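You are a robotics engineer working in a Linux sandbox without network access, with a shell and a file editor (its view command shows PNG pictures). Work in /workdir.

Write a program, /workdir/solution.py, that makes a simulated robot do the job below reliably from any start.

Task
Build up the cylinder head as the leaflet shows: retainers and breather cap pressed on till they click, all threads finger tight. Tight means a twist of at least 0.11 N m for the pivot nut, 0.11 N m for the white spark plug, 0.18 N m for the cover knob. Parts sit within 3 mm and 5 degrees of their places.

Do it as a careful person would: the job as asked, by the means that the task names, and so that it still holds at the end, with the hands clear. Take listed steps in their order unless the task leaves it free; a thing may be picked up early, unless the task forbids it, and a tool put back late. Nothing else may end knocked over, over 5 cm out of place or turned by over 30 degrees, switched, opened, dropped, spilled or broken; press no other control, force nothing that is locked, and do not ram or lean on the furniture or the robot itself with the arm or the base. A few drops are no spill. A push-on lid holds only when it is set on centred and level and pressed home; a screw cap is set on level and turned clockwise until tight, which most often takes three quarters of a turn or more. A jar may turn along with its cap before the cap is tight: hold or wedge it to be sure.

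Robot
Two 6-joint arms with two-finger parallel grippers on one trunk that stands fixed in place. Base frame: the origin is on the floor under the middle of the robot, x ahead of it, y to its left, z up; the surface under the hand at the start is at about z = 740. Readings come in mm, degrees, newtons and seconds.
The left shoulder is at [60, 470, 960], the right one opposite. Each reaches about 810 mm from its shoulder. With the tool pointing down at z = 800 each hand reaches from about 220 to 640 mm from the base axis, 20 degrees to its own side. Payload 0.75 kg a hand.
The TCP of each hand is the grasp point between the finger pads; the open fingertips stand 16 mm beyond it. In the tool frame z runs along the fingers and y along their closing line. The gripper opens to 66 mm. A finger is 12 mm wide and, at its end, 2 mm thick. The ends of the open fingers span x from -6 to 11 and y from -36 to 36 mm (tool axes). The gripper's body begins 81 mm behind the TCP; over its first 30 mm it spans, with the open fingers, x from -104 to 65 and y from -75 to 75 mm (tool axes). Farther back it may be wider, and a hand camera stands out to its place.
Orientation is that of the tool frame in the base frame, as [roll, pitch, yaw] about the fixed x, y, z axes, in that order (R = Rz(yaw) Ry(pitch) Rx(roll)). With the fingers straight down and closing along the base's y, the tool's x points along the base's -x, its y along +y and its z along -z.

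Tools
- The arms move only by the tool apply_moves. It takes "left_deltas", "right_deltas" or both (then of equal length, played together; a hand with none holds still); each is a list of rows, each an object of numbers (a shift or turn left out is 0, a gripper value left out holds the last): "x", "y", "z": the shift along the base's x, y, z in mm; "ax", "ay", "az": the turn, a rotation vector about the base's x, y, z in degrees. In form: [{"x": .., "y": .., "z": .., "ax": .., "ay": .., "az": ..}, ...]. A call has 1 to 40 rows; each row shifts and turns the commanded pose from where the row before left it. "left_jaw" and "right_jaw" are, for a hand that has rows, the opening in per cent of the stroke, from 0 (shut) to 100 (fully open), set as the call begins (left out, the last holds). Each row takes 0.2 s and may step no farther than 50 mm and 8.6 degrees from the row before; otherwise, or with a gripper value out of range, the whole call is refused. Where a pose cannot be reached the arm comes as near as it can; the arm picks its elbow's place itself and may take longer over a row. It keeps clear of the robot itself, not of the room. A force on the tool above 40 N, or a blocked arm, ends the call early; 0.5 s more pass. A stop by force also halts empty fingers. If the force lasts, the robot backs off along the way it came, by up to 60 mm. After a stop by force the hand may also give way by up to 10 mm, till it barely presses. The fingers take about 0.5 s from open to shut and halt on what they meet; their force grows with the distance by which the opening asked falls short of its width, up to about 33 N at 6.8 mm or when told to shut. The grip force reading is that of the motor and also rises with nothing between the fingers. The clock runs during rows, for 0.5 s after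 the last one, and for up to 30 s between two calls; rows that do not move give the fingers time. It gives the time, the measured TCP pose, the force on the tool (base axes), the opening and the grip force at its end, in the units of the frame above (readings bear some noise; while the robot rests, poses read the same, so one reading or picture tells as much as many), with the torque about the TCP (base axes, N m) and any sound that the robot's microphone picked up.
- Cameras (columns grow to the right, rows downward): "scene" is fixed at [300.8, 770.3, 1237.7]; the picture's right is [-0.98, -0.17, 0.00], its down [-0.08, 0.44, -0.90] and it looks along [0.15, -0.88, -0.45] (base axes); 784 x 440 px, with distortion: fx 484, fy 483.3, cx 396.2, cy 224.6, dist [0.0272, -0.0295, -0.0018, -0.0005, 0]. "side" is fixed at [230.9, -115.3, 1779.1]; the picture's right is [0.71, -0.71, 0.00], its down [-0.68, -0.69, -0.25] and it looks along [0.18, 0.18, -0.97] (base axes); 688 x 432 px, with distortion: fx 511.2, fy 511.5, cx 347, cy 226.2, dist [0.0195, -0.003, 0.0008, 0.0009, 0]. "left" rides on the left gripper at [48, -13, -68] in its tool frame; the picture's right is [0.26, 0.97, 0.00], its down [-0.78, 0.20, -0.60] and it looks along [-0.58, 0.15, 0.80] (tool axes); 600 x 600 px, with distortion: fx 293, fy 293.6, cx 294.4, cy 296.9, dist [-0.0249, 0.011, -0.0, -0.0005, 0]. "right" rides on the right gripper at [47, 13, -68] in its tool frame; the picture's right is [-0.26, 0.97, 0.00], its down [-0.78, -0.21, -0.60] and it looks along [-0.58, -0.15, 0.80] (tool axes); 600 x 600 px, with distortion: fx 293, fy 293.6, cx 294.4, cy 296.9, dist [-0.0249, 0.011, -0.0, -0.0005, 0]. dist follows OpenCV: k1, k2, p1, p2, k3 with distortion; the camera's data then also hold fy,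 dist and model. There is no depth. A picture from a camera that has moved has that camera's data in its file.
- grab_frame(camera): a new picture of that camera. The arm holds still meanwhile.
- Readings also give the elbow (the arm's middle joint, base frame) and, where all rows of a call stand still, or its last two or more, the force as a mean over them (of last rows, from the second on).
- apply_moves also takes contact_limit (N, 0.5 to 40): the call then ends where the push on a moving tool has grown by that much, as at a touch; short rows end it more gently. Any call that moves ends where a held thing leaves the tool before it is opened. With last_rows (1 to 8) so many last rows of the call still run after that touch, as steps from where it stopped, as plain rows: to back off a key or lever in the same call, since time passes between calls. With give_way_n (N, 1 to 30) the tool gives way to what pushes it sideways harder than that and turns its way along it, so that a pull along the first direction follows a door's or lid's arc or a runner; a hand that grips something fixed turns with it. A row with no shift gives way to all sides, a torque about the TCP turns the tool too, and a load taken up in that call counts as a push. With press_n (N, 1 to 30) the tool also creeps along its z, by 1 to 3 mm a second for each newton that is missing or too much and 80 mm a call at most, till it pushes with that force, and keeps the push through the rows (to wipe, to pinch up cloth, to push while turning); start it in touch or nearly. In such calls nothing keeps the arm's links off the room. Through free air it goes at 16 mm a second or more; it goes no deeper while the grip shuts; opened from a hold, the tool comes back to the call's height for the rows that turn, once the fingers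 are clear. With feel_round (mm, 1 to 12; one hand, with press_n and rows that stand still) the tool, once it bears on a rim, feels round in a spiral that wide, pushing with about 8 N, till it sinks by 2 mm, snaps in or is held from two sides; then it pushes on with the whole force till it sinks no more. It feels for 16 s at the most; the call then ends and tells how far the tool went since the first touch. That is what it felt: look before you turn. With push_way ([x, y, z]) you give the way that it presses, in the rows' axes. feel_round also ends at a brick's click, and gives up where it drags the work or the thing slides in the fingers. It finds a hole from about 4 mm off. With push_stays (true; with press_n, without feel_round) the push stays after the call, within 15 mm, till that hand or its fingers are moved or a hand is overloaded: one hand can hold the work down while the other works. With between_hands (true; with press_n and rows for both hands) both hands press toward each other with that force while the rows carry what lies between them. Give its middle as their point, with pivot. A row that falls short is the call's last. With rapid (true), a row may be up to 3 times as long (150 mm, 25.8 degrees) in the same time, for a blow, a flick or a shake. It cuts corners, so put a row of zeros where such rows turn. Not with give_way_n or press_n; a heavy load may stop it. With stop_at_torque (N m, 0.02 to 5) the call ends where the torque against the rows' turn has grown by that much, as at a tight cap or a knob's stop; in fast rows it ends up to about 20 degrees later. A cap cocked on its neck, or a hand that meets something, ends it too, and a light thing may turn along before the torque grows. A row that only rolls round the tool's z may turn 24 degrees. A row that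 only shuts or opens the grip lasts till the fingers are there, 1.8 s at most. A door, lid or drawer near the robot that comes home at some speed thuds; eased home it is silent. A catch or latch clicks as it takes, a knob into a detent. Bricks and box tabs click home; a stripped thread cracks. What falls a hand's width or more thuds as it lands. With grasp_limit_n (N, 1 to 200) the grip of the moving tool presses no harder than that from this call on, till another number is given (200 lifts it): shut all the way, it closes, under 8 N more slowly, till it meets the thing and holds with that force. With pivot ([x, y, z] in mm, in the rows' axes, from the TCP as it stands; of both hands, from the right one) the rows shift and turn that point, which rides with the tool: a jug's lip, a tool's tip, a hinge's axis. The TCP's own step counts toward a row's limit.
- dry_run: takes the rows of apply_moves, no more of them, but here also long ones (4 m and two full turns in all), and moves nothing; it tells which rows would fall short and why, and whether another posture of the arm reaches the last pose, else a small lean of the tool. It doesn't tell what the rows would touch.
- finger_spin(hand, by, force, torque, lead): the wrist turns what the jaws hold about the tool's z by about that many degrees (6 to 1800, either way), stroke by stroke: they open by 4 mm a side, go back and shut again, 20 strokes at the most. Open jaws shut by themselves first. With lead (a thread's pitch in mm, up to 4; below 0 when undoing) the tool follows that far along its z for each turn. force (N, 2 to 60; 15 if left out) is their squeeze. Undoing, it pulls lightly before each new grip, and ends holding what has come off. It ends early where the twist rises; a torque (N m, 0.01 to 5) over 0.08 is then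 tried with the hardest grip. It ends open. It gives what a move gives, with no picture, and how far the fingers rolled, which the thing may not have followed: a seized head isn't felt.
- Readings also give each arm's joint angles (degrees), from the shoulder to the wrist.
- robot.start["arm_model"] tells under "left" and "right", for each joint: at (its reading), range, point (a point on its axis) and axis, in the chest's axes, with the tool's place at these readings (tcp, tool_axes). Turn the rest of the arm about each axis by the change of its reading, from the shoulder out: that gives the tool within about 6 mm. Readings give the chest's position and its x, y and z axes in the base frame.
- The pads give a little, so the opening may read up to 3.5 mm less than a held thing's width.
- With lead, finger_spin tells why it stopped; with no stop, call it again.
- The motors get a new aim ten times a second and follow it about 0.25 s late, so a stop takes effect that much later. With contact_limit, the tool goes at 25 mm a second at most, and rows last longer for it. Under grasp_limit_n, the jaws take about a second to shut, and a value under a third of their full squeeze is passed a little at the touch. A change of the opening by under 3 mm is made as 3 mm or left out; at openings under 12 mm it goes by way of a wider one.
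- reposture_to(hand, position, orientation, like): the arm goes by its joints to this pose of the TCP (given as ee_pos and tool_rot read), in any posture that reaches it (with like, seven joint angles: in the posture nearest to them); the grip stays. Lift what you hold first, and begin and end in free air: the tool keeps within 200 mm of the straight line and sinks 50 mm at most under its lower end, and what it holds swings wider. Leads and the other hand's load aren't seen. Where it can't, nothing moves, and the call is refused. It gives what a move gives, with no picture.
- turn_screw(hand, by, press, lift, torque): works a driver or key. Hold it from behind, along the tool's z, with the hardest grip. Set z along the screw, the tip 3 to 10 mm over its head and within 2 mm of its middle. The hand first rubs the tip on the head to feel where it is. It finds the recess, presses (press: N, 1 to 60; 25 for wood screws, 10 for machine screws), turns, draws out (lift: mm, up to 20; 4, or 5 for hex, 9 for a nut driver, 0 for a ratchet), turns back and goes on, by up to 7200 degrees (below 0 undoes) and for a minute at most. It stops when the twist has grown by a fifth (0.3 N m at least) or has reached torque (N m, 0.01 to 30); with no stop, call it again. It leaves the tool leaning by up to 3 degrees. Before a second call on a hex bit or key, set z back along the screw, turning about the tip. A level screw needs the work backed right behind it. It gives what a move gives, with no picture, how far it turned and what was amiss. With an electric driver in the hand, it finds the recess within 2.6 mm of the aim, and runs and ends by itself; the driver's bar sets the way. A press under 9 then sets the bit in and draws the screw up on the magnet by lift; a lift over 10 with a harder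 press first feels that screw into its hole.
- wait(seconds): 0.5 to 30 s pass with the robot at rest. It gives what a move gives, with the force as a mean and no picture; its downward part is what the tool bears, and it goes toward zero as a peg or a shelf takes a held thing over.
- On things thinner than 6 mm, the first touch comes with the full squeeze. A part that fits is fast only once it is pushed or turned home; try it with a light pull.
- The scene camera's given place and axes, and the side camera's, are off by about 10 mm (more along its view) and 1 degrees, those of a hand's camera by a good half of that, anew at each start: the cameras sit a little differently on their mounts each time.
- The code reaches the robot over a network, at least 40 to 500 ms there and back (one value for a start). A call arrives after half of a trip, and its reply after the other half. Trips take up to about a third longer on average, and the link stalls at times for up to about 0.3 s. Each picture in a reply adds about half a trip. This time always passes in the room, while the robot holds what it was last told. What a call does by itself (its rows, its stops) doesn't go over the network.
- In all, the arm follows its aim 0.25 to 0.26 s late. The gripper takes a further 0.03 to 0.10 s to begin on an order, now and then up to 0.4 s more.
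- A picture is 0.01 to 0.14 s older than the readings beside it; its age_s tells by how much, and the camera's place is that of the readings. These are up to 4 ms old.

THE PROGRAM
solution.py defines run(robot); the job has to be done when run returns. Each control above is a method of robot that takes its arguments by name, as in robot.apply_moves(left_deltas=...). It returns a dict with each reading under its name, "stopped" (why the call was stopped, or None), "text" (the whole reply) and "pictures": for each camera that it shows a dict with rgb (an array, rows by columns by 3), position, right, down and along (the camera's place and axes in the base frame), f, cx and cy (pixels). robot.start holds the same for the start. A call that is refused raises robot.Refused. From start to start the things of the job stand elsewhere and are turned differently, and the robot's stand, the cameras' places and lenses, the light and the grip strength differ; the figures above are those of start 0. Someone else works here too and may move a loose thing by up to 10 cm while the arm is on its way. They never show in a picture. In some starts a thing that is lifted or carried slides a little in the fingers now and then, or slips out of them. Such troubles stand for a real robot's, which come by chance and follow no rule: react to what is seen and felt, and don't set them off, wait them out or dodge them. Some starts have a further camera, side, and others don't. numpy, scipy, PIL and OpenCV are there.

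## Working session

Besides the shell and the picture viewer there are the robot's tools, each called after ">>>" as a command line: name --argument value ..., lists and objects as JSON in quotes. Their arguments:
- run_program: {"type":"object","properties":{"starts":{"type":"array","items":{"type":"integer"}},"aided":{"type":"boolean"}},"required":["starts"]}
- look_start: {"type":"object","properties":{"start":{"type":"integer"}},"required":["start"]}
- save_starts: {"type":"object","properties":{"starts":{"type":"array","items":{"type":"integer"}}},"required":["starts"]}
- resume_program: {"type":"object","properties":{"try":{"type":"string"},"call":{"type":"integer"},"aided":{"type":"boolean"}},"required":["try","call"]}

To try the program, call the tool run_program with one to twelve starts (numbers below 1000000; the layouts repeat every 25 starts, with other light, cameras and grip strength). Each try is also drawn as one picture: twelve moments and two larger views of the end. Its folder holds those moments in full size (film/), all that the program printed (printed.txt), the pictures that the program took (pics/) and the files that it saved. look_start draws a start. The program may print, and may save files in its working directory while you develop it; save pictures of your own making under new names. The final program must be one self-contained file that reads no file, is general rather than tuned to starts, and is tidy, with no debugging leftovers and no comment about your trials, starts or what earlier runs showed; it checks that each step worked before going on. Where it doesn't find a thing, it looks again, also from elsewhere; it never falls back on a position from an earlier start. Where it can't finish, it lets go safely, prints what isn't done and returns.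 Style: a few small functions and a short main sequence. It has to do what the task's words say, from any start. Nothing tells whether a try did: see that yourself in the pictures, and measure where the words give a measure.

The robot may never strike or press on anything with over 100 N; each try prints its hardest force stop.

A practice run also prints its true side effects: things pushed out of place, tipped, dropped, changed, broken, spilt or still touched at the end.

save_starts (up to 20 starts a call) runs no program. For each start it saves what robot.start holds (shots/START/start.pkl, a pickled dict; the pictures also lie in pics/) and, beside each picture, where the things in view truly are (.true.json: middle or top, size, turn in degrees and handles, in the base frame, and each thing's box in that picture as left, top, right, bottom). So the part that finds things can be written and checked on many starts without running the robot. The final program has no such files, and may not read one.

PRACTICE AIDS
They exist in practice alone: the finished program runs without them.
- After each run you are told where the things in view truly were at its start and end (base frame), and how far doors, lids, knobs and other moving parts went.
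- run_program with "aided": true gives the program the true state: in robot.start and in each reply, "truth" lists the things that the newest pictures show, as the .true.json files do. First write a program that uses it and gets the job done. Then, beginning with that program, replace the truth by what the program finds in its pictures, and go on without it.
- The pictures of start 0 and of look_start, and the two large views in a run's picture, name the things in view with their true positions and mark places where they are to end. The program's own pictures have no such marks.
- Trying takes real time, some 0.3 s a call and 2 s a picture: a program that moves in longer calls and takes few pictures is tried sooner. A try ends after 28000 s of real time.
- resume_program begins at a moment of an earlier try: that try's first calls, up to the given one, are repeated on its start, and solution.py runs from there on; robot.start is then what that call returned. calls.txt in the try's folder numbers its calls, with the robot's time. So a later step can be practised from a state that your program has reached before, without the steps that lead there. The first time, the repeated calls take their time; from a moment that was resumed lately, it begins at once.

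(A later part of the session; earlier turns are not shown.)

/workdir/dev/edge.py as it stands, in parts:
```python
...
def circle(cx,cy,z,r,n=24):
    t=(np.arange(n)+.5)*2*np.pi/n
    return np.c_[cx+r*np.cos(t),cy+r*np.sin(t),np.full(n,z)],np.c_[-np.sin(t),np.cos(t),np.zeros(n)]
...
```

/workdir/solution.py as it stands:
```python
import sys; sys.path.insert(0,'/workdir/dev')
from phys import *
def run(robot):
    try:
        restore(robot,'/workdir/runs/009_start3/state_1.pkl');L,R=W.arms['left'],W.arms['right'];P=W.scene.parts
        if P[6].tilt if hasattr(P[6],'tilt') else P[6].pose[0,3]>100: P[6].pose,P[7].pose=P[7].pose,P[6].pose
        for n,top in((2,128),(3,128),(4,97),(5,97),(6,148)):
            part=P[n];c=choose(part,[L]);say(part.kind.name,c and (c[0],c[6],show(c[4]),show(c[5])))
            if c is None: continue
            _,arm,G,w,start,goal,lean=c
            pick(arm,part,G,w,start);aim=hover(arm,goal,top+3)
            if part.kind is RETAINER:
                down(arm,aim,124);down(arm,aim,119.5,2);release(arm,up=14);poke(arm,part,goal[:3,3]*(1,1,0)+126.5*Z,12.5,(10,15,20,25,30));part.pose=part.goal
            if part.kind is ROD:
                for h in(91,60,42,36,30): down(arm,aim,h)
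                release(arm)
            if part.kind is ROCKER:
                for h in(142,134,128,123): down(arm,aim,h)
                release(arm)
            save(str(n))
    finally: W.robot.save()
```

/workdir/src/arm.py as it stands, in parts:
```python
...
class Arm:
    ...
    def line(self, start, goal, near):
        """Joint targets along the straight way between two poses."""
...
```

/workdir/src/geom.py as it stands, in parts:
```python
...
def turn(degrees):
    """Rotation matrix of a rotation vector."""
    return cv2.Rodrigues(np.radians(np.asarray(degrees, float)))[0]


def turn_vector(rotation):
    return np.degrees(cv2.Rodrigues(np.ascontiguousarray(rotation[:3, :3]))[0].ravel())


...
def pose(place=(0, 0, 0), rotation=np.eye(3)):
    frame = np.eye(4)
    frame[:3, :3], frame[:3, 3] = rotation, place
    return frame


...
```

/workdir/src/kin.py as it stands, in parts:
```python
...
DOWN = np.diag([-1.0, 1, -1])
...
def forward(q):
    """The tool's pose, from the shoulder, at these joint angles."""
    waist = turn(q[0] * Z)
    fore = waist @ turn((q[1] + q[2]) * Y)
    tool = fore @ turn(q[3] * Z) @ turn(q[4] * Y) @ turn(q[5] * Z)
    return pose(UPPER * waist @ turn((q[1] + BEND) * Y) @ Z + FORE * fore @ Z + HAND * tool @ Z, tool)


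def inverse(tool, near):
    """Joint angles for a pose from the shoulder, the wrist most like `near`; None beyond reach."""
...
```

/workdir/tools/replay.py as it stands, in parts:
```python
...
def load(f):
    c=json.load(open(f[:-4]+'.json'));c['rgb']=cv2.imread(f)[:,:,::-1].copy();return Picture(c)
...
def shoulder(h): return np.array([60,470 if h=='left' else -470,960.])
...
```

View /workdir/v/a.png

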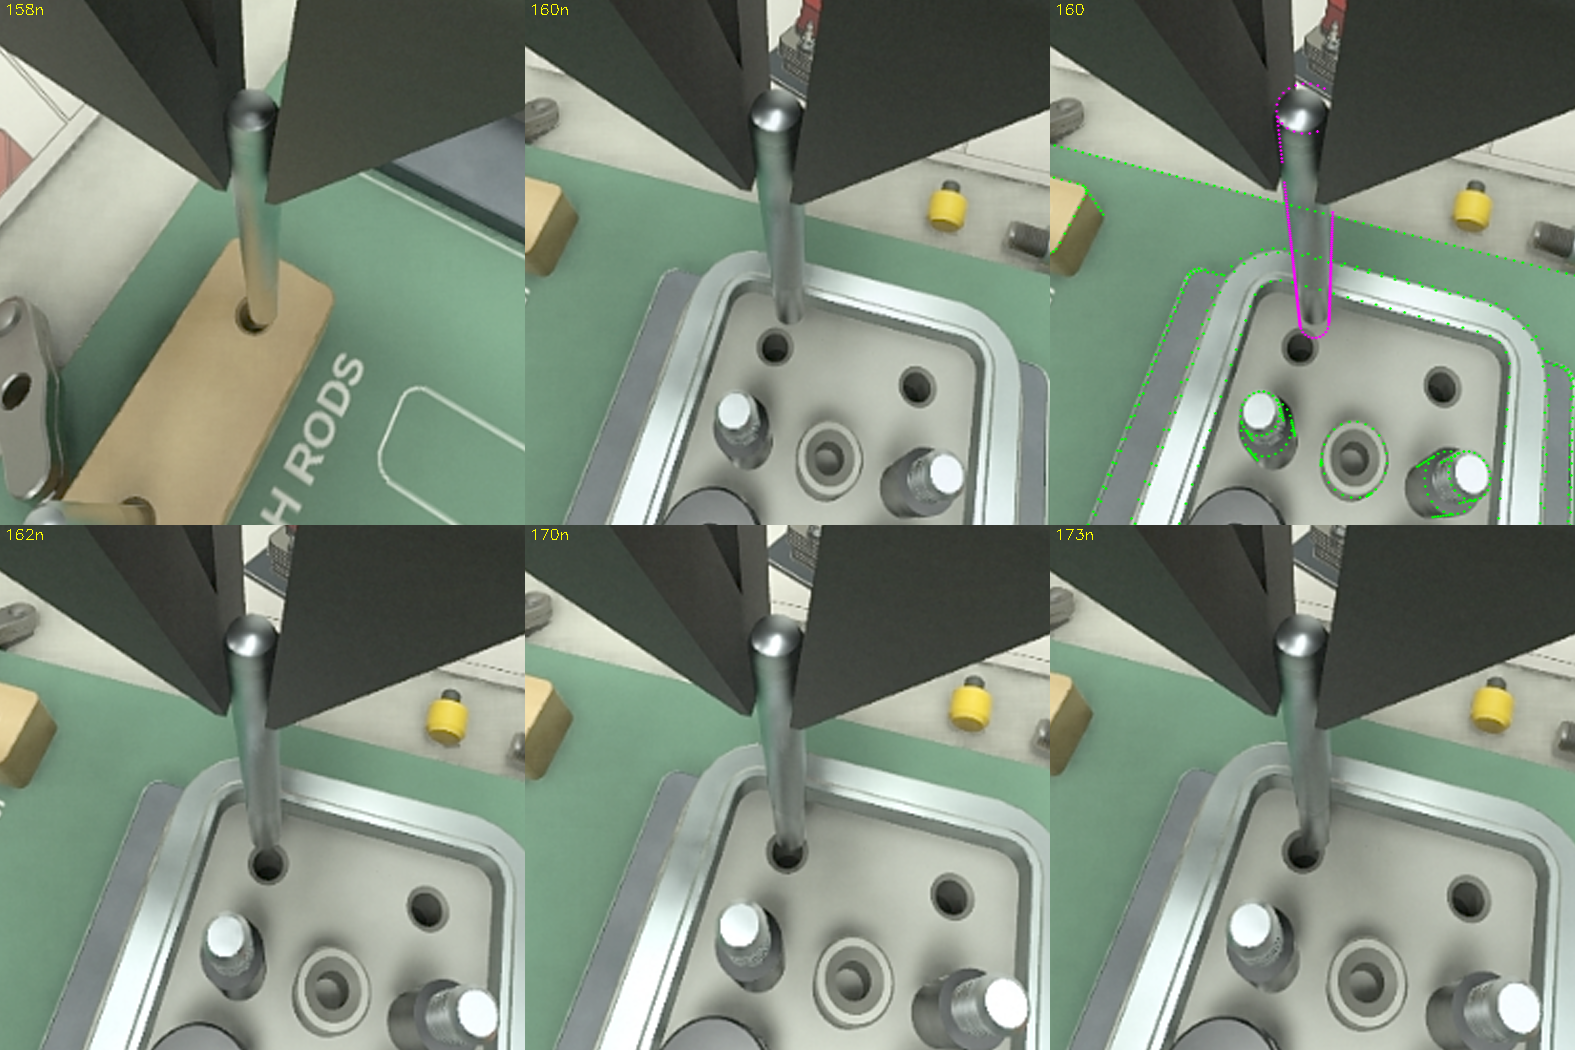

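```bash
cd /workdir && cat > tools/dq.py <<'E'
import sys; sys.path[:0]=['/workdir/tools','/workdir/dev']
from replay import *
from arm import *
run,side,first,a,b=sys.argv[1],sys.argv[2],*map(int,sys.argv[3:6])
L=[e for e in pickle.load(open(run+'/log.pkl','rb')) if e['name']!='note'];q=None
def Q(r):
    roll,pitch,yaw=r[side+'_tool_rot'];told=np.array(r[side+'_joint angles'])[[0,1,3,4,5,6]]*((-1,1,1,-1,1,-1) if side=='left' else 1)
    return inverse(pose(r[side+'_ee_pos']-shoulder(side),turn(yaw*Z)@turn(pitch*Y)@turn(roll*X)),told)
for n,e in enumerate(L):
    if e['name']=='apply_moves' and side+'_deltas' in e['args']:
        q1=Q(e['reply'])
        if q is not None and a<=n+1+first<=b:
            T=forward(q)
            for r in e['args'][side+'_deltas']: T=pose(T[:3,3]+[r.get(k,0) for k in 'xyz'],turn([r.get(k,0) for k in('ax','ay','az')])@T[:3,:3])
            print(n+1+first,'cmd',inverse(T,q)-q,'got',q1-q)
        q=q1
E
python tools/dq.py runs/010_start3 left 64 159 172;python tools/dq.py runs/010_start3 left 64 104 113; cat runs/008_start3/solution.py 2>/dev/null | head -40; ls runs/008_start3
```

```text
159 cmd [-13.06   3.5  -20.1   -3.35  14.21 -87.5 ] got [-14.2    5.55 -26.63  -0.44  19.14 -88.6 ]
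161 cmd [ 0.85  0.36  3.13 -0.03 -2.8   0.49] got [ 0.53  0.46  2.85 -0.03 -2.53 -0.03]
163 cmd [-0.    0.68 -0.04 -0.33 -0.2   0.32] got [ 0.02  0.67  0.24 -0.25 -0.32  0.04]
165 cmd [-0.   -0.   -0.   -0.16 -0.18  0.3 ] got [ 0.01  0.06  0.13 -0.19 -0.1   0.52]
167 cmd [ 0.   -1.35  0.08  0.   -0.16 -0.56] got [ 0.04  0.06 -0.12 -0.02 -0.23  0.03]
169 cmd [ 0.   -0.27  0.04 -0.03  0.33 -0.2 ] got [-0.02 -0.1  -0.01  0.07  0.04 -0.02]
171 cmd [ 0.   -0.15  0.02 -0.05  0.18 -0.19] got [ 0.03 -0.06  0.08 -0.06  0.47 -0.46]
172 cmd [ 0.    2.01 -0.28 -0.06 -0.8   0.02] got [-0.02  0.11  0.06 -0.19 -1.01 -0.12]
104 cmd [-0.69  4.27  0.95  0.84 -3.62 -1.1 ] got [-0.38  4.23  0.71  0.8  -3.62 -1.35]
106 cmd [-0.    1.34 -0.02  1.43 -1.71 -1.12] got [ 0.04  1.14  0.04  1.14 -2.04 -0.61]
108 cmd [ 0.    0.26 -0.01  0.14  0.41 -0.46] got [-0.12  0.38  0.08  0.77  0.44 -1.29]
110 cmd [-0.   -1.25  0.02 -0.46 -0.43  0.77] got [ 0.14  0.02 -0.08 -0.7  -0.23  1.01]
112 cmd [ 0.01 -0.18  0.01 -0.09  0.2  -0.38] got [-0.12 -0.27  0.11  0.11 -0.03 -0.39]
import sys; sys.path[:0]=['/workdir/src','/workdir/dev']
from kin import *
from rec import Rec
from scipy.spatial.transform import Rotation
S=np.array([60,-470,960.]);h='right'
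def read(r): return inverse(pose(np.array(r[h+'_ee_pos'])-S,Rotation.from_euler('xyz',r[h+'_tool_rot'],degrees=True).as_matrix()),np.array([0,0,0,0,90,0]))
class A:
    def __init__(s,r): s.r=r;s.cmd=read(r.start);s.q=s.cmd.copy()
    def run(s,path,tag):
        rows=[]
        for q in path:
            a,b=forward(s.cmd),forward(q);n=int(max(1,np.ceil(max(norm((a-b)[:3,3])/30,np.abs(q-s.cmd).max()/5))))
            for k in range(n):
                a,b=forward(s.cmd+(q-s.cmd)*k/n),forward(s.cmd+(q-s.cmd)*(k+1)/n)
                rows.append(dict(zip(('x','y','z','ax','ay','az'),map(float,np.r_[(b-a)[:3,3],turn_vector(b@inv(a))]))))
            s.cmd=q.copy()
        Q=[read(s.r.apply_moves(right_deltas=rows))]
        for w in(.5,1.5): Q.append(read(s.r.wait(seconds=w)))
        s.r.note(tag=tag,path=path,q0=s.q,Q=Q);s.q=Q[-1]
def run(robot):
    r=Rec(robot);a=A(r);rng=np.random.default_rng(1);slack=np.array([.45,.65,.5,.2,.15,.15])
    r.apply_moves(left_deltas=[dict(y=30)]*8)
    for k in range(14):
        q=inverse(pose(np.array([rng.uniform(300,440),rng.uniform(-330,-120),rng.uniform(940,990) if k%2 else rng.uniform(960,1000)])-S,turn(rng.uniform(0,60)*Z)@turn(-rng.uniform(0,15)*Y)@DOWN),a.q)
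        a.run([q],'far');sag=np.array([0,-.3,-.6,0,0,0])
        for i in range(4):
            t=a.q+rng.normal(size=6)*[.25,.25,.25,.5,.5,.5];d=np.sign(t-a.q)
            if k%2: a.run([t+sag+d*slack],('hold',t))
            else: a.run([t+sag+d*slack]*3+[t+sag],('relax',t))
    r.save()
calls.txt
film
film.png
log.pkl
pics
printed.txt
solution.py
```

```bash
cd /workdir && cat > solution.py <<'E'
import sys,pickle; sys.path[:0]=['/workdir/src','/workdir/dev']
from kin import *
from scipy.spatial.transform import Rotation
S=np.array([60,-470,960.]);h='right'
def read(r): return inverse(pose(np.array(r[h+'_ee_pos'])-S,Rotation.from_euler('xyz',r[h+'_tool_rot'],degrees=True).as_matrix()),np.array([0,0,0,0,90,0]))
def run(robot):
    robot.apply_moves(left_deltas=[dict(y=30)]*8);out=[]
    r=robot.reposture_to(hand=h,position=[420,-200,990],orientation=[180,0,180]);print(r['text'][-300:])
    cmd=inverse(pose(np.array([420,-200,990])-S,DOWN),np.array([0,0,0,0,90,0]));out.append(('abs',cmd.copy(),read(r)))
    def go(d,tag,rest=1,wig=None):
        nonlocal cmd
        path=[cmd+d]*(rest+1) if wig is None else [cmd+d+w for w in wig]+[cmd+d]*(rest+1);rows=[]
        for q in path:
            a,b=forward(cmd),forward(q);rows.append(dict(zip(('x','y','z','ax','ay','az'),map(float,np.r_[(b-a)[:3,3],turn_vector(b@inv(a))]))));cmd=q
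        out.append((tag,cmd.copy(),read(robot.apply_moves(right_deltas=rows))))
    for s in(1,-1,1):
        for k in range(22): go(s*.1*np.ones(6),'ramp')
    for k in range(6): go(np.zeros(6),'zero')
    for s in(1,-1):
        for k in range(12): go(s*.1*np.array([0,0,0,1,1,0]),'wrist',3)
    rng=np.random.default_rng(0);slack=np.array([.25,.52,.3,.12,.08,.2])
    for k in range(30): go(rng.normal(size=6)*.3,'dither',2,[a*(slack+.15) for a in(1.6,1.6,-1.4,-1.4,1.2,1.2,-1,-1,.8,-.7,.6,-.5)])
    pickle.dump(out,open('out.pkl','wb'))
E
```

```text
(no output)
```

>>> run_program --starts '[3,11]'

```text
start 3: the program ran to its end; ended at 215 s after 128 calls; force stops 0; side effects: none; picture: runs/011_start3/film.png
truly, at the start (base frame, mm): valve spring middle [290.0, 207.0, 761.0], turned 69.0 degrees; push rod middle [485.0, 250.0, 797.0], turned -90.0 degrees; rocker arm middle [533.0, 294.0, 756.0], turned -118.0 degrees; valve spring middle [275.0, 22.0, 761.0], turned -178.0 degrees; push rod middle [485.0, 300.0, 797.0], turned -90.0 degrees; rocker arm middle [370.0, 252.0, 757.0], turned -163.0 degrees; cork gasket middle [330.0, -65.0, 760.0], turned -90.0 degrees; rocker cover middle [338.0, -186.0, 783.0], turned 1.0 degrees; spring retainer middle [258.0, 97.0, 754.0], turned 1.0 degrees; pivot nut middle [375.0, 358.0, 757.0], turned 21.0 degrees; spring retainer middle [452.0, 244.0, 754.0], turned -170.0 degrees; pivot nut middle [462.0, 412.0, 757.0], turned 70.0 degrees; white spark plug middle [541.0, -4.0, 751.0], turned -5.0 degrees; cover knob middle [536.0, -147.0, 753.0], turned -127.0 degrees; breather cap middle [553.0, 64.0, 749.0], turned -2.0 degrees; cylinder head middle [405.0, 100.0, 824.0], turned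 -90.0 degrees
truly, at the end (base frame, mm): valve spring middle [290.0, 207.0, 761.0], turned 69.0 degrees; push rod middle [485.0, 250.0, 797.0], turned -90.0 degrees; rocker arm middle [533.0, 294.0, 756.0], turned -118.0 degrees; valve spring middle [275.0, 22.0, 761.0], turned -178.0 degrees; push rod middle [485.0, 300.0, 797.0], turned -90.0 degrees; rocker arm middle [370.0, 252.0, 757.0], turned -163.0 degrees; cork gasket middle [330.0, -65.0, 760.0], turned -90.0 degrees; rocker cover middle [338.0, -186.0, 783.0], turned 1.0 degrees; spring retainer middle [258.0, 97.0, 754.0], turned 1.0 degrees; pivot nut middle [375.0, 358.0, 757.0], turned 21.0 degrees; spring retainer middle [452.0, 244.0, 754.0], turned -170.0 degrees; pivot nut middle [462.0, 412.0, 757.0], turned 70.0 degrees; white spark plug middle [541.0, -4.0, 751.0], turned -5.0 degrees; cover knob middle [536.0, -147.0, 753.0], turned -127.0 degrees; breather cap middle [553.0, 64.0, 749.0], turned -2.0 degrees; cylinder head middle [405.0, 100.0, 824.0], turned -90.0 degrees
[7.8, 5.9, 1.1]
right_wrist_torque: [-0.01, 0.06, -0.1]
right_finger_gap: 66.0
right_gripper_force: 0.0
right_joint angles: [36.9, 20.5, 0.0, 78.1, 0.0, 83.5, 37.3]
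right_elbow: [188.9, -373.0, 1220.2]
chest position: [0.0, -0.0, 960.0]
chest axes: [[1.0, 0.0, 0.0], [0.0, 1.0, 0.0], [0.0, 0.0, 1.0]]

start 11: the program ran to its end; ended at 230 s after 128 calls; force stops 0; side effects: none; picture: runs/011_start11/film.png
truly, at the start (base frame, mm): valve spring middle [299.0, -95.0, 761.0], turned -171.0 degrees; push rod middle [485.0, -50.0, 797.0], turned -90.0 degrees; rocker arm middle [372.0, -14.0, 757.0], turned 74.0 degrees; valve spring middle [473.0, -83.0, 761.0], turned 131.0 degrees; push rod middle [485.0, 0.0, 797.0], turned -90.0 degrees; rocker arm middle [443.0, 9.0, 757.0], turned 38.0 degrees; cork gasket middle [330.0, -365.0, 760.0], turned -90.0 degrees; rocker cover middle [474.0, -520.0, 783.0], turned 115.0 degrees; spring retainer middle [340.0, -79.0, 754.0], turned 22.0 degrees; pivot nut middle [387.0, 147.0, 757.0], turned 45.0 degrees; spring retainer middle [287.0, -249.0, 754.0], turned -178.0 degrees; pivot nut middle [362.0, 66.0, 757.0], turned 84.0 degrees; white spark plug middle [550.0, -207.0, 750.0], turned 48.0 degrees; cover knob middle [550.0, -351.0, 749.0], turned 15.0 degrees; breather cap middle [426.0, -408.0, 759.0], turned -53.0 degrees; cylinder head middle [405.0, -200.0, 824.0], turned -90.0 degrees
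truly, at the end (base frame, mm): valve spring middle [299.0, -95.0, 761.0], turned -171.0 degrees; push rod middle [485.0, -50.0, 797.0], turned -90.0 degrees; rocker arm middle [372.0, -14.0, 757.0], turned 74.0 degrees; valve spring middle [473.0, -83.0, 761.0], turned 131.0 degrees; push rod middle [485.0, 0.0, 797.0], turned -90.0 degrees; rocker arm middle [443.0, 9.0, 757.0], turned 38.0 degrees; cork gasket middle [330.0, -365.0, 760.0], turned -90.0 degrees; rocker cover middle [474.0, -520.0, 783.0], turned 115.0 degrees; spring retainer middle [340.0, -79.0, 754.0], turned 22.0 degrees; pivot nut middle [387.0, 147.0, 757.0], turned 45.0 degrees; spring retainer middle [287.0, -249.0, 754.0], turned -178.0 degrees; pivot nut middle [362.0, 66.0, 757.0], turned 84.0 degrees; white spark plug middle [550.0, -207.0, 750.0], turned 48.0 degrees; cover knob middle [550.0, -351.0, 749.0], turned 15.0 degrees; breather cap middle [426.0, -408.0, 759.0], turned -53.0 degrees; cylinder head middle [405.0, -200.0, 824.0], turned -90.0 degrees
7.5, -6.0, -2.5]
right_wrist_torque: [-0.11, 0.1, 0.09]
right_finger_gap: 66.1
right_gripper_force: 0.0
right_joint angles: [36.6, 18.9, 0.0, 79.4, 0.1, 83.5, 36.3]
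right_elbow: [183.0, -378.1, 1223.9]
chest position: [-0.1, 0.0, 960.1]
chest axes: [[1.0, 0.0, 0.0], [0.0, 1.0, 0.0], [0.0, 0.0, 1.0]]
```

```bash
cd /workdir && cat > tools/plot.py <<'E'
import numpy as np,cv2
def plot(series,w=800,h=200,title=''):
    im=np.full((h,w,3),255,np.uint8);lo=min(np.min(s) for s in series)-.05;hi=max(np.max(s) for s in series)+.05
    st=10**np.floor(np.log10(hi-lo))/(2 if (hi-lo)/10**np.floor(np.log10(hi-lo))<4 else 1)
    for g in np.arange(np.ceil(lo/st)*st,hi,st): y=int((hi-g)/(hi-lo)*h);cv2.line(im,(0,y),(w,y),(220,220,220));cv2.putText(im,f'{g:.2g}',(0,y),0,.35,(0,0,0))
    for s,c in zip(series,[(255,0,0),(0,0,255),(0,150,0),(200,0,200),(0,150,200),(0,0,0)]):
        p=np.c_[np.linspace(25,w-3,len(s)),(hi-np.array(s))/(hi-lo)*h].astype(np.int32);cv2.polylines(im,[p],False,c,1,cv2.LINE_AA)
        for a in p: cv2.circle(im,tuple(map(int,a)),1,c,-1)
    cv2.putText(im,title,(40,12),0,.45,(0,0,0));return im
E
python - <<'E'
import sys,pickle;sys.path.insert(0,'tools')
from plot import *
np.set_printoptions(suppress=True,precision=2)
cols=[]
for s in(3,11):
    o=pickle.load(open(f'runs/011_start{s}/out.pkl','rb'));C=np.array([e[1] for e in o]);Q=np.array([e[2] for e in o]);print(Q[0]-C[0],(Q-C)[-30:].mean(0),(Q-C)[-30:].std(0))
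    off=(Q-C)[-30:].mean(0)
    cols.append(np.vstack([plot([C[:,j]-C[0,j],Q[:,j]-C[0,j]-off[j]],title=f'{s} joint {j}') for j in range(6)]))
cv2.imwrite('v/a.png',np.hstack(cols))
E
```

```text
[ 0.05  1.84 -0.06  0.02  0.23  0.43] [ 0.    1.    0.69  0.02 -0.32  0.04] [0.08 0.12 0.18 0.08 0.18 0.16]
[-0.3   0.3   1.23  0.02  0.2  -0.52] [ 0.03  1.    0.66 -0.02 -0.17  0.02] [0.15 0.19 0.22 0.08 0.19 0.18]
```

View /workdir/v/a.png

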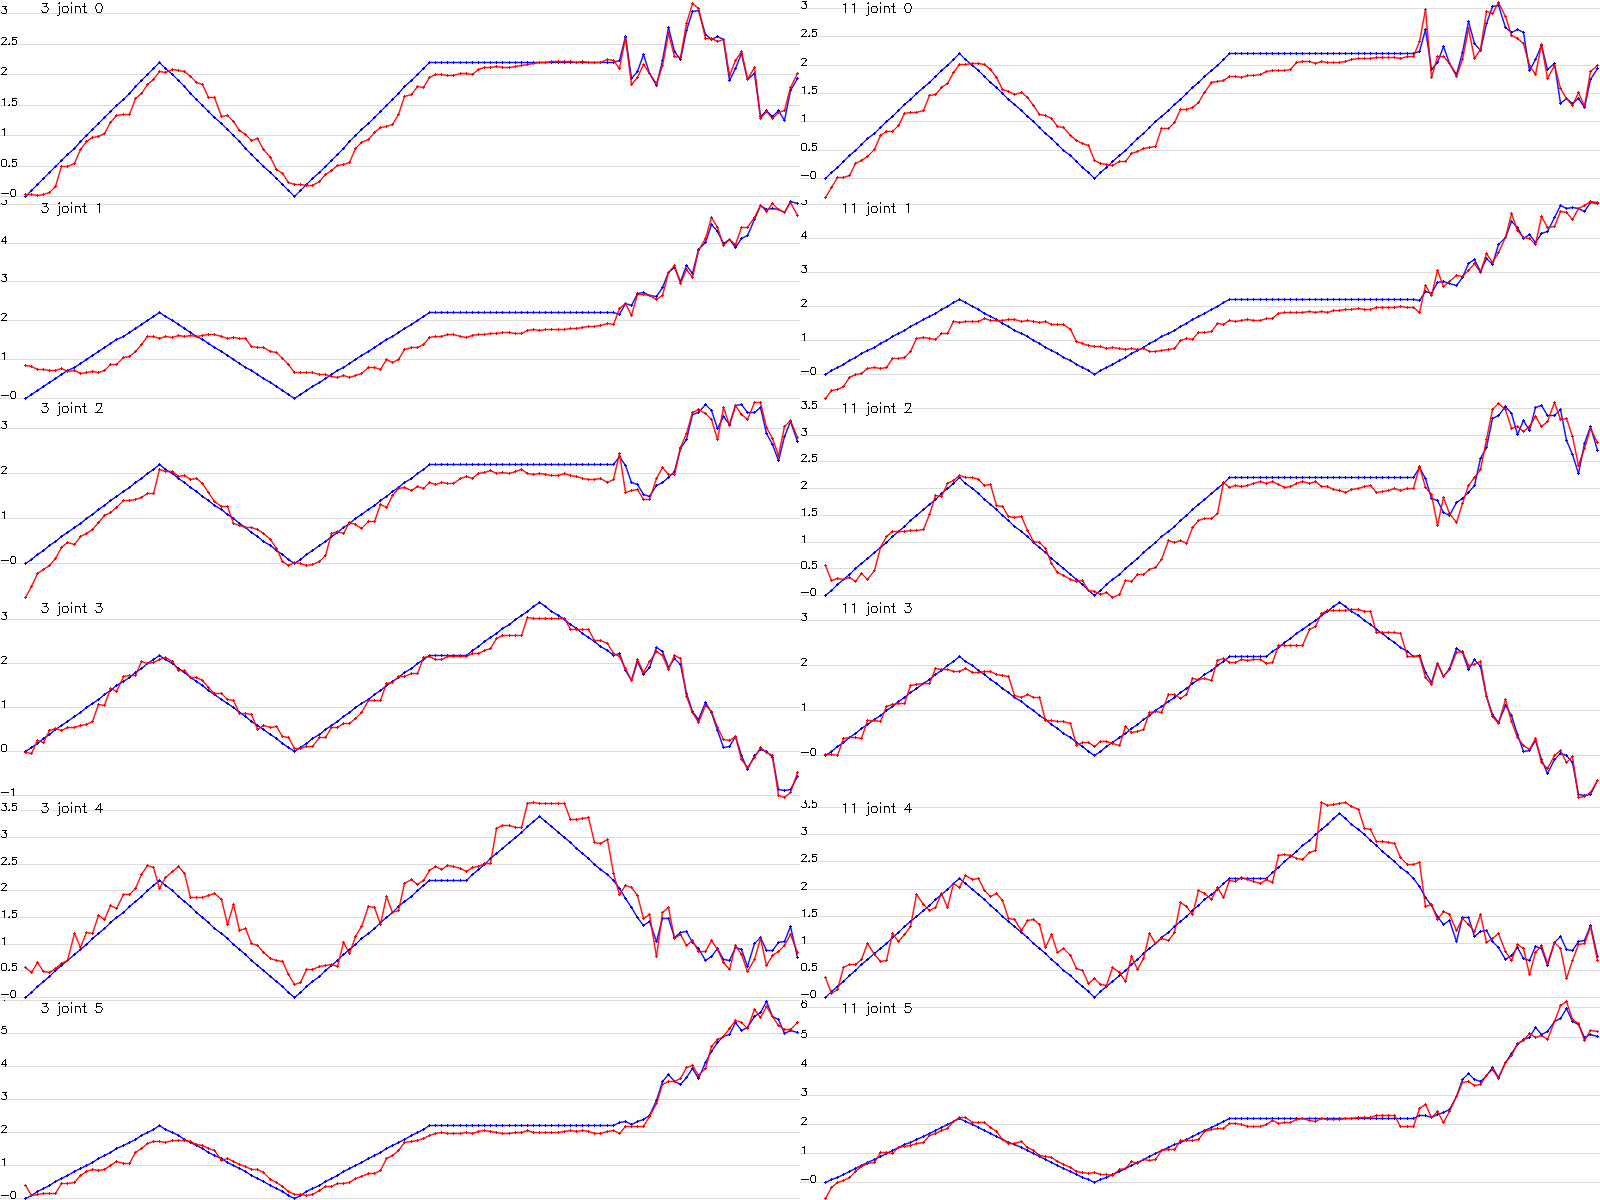

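```bash
cd /workdir && python - <<'E'
s=open('solution.py').read()
a=s.index('    for s in(1,-1,1)')
s=s[:a]+'''    e5=np.eye(6)[5]
    for amp,rest in((1.5,1),(4,1),(4,0)):
        for s in(1,-1):
            for k in range(12): go(s*.1*np.array([0,0,0,1,1,0]),'wrist',rest,[amp*e5])
    for s in(1,-1):
        for k in range(20): go(s*.1*np.array([1,1,1,1,1,0]),'ramp',1,[3*e5])
    pickle.dump(out,open('out.pkl','wb'))
'''
s=s.replace(";print(r['text'][-300:])","")
open('solution.py','w').write(s)
E
```

```text
(no output)
```

>>> run_program --starts '[3]'

```text
start 3: the program ran to its end; ended at 132 s after 114 calls; force stops 0; side effects: none; picture: runs/012_start3/film.png
truly, at the start (base frame, mm): valve spring middle [290.0, 207.0, 761.0], turned 69.0 degrees; push rod middle [485.0, 250.0, 797.0], turned -90.0 degrees; rocker arm middle [533.0, 294.0, 756.0], turned -118.0 degrees; valve spring middle [275.0, 22.0, 761.0], turned -178.0 degrees; push rod middle [485.0, 300.0, 797.0], turned -90.0 degrees; rocker arm middle [370.0, 252.0, 757.0], turned -163.0 degrees; cork gasket middle [330.0, -65.0, 760.0], turned -90.0 degrees; rocker cover middle [338.0, -186.0, 783.0], turned 1.0 degrees; spring retainer middle [258.0, 97.0, 754.0], turned 1.0 degrees; pivot nut middle [375.0, 358.0, 757.0], turned 21.0 degrees; spring retainer middle [452.0, 244.0, 754.0], turned -170.0 degrees; pivot nut middle [462.0, 412.0, 757.0], turned 70.0 degrees; white spark plug middle [541.0, -4.0, 751.0], turned -5.0 degrees; cover knob middle [536.0, -147.0, 753.0], turned -127.0 degrees; breather cap middle [553.0, 64.0, 749.0], turned -2.0 degrees; cylinder head middle [405.0, 100.0, 824.0], turned -90.0 degrees
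truly, at the end (base frame, mm): valve spring middle [290.0, 207.0, 761.0], turned 69.0 degrees; push rod middle [485.0, 250.0, 797.0], turned -90.0 degrees; rocker arm middle [533.0, 294.0, 756.0], turned -118.0 degrees; valve spring middle [275.0, 22.0, 761.0], turned -178.0 degrees; push rod middle [485.0, 300.0, 797.0], turned -90.0 degrees; rocker arm middle [370.0, 252.0, 757.0], turned -163.0 degrees; cork gasket middle [330.0, -65.0, 760.0], turned -90.0 degrees; rocker cover middle [338.0, -186.0, 783.0], turned 1.0 degrees; spring retainer middle [258.0, 97.0, 754.0], turned 1.0 degrees; pivot nut middle [375.0, 358.0, 757.0], turned 21.0 degrees; spring retainer middle [452.0, 244.0, 754.0], turned -170.0 degrees; pivot nut middle [462.0, 412.0, 757.0], turned 70.0 degrees; white spark plug middle [541.0, -4.0, 751.0], turned -5.0 degrees; cover knob middle [536.0, -147.0, 753.0], turned -127.0 degrees; breather cap middle [553.0, 64.0, 749.0], turned -2.0 degrees; cylinder head middle [405.0, 100.0, 824.0], turned -90.0 degrees
```

```bash
cd /workdir && python - <<'E'
import sys,pickle;sys.path.insert(0,'tools')
from plot import *
o=pickle.load(open(f'runs/012_start3/out.pkl','rb'));C=np.array([e[1] for e in o]);Q=np.array([e[2] for e in o]);off=np.array([0,1,.68,0,-.25,0])
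cv2.imwrite('v/a.png',np.vstack([plot([C[:,j]-C[0,j],Q[:,j]-C[0,j]-off[j]],1000,150,title=f'joint {j}') for j in range(6)]))
E
```

```text
(no output)
```

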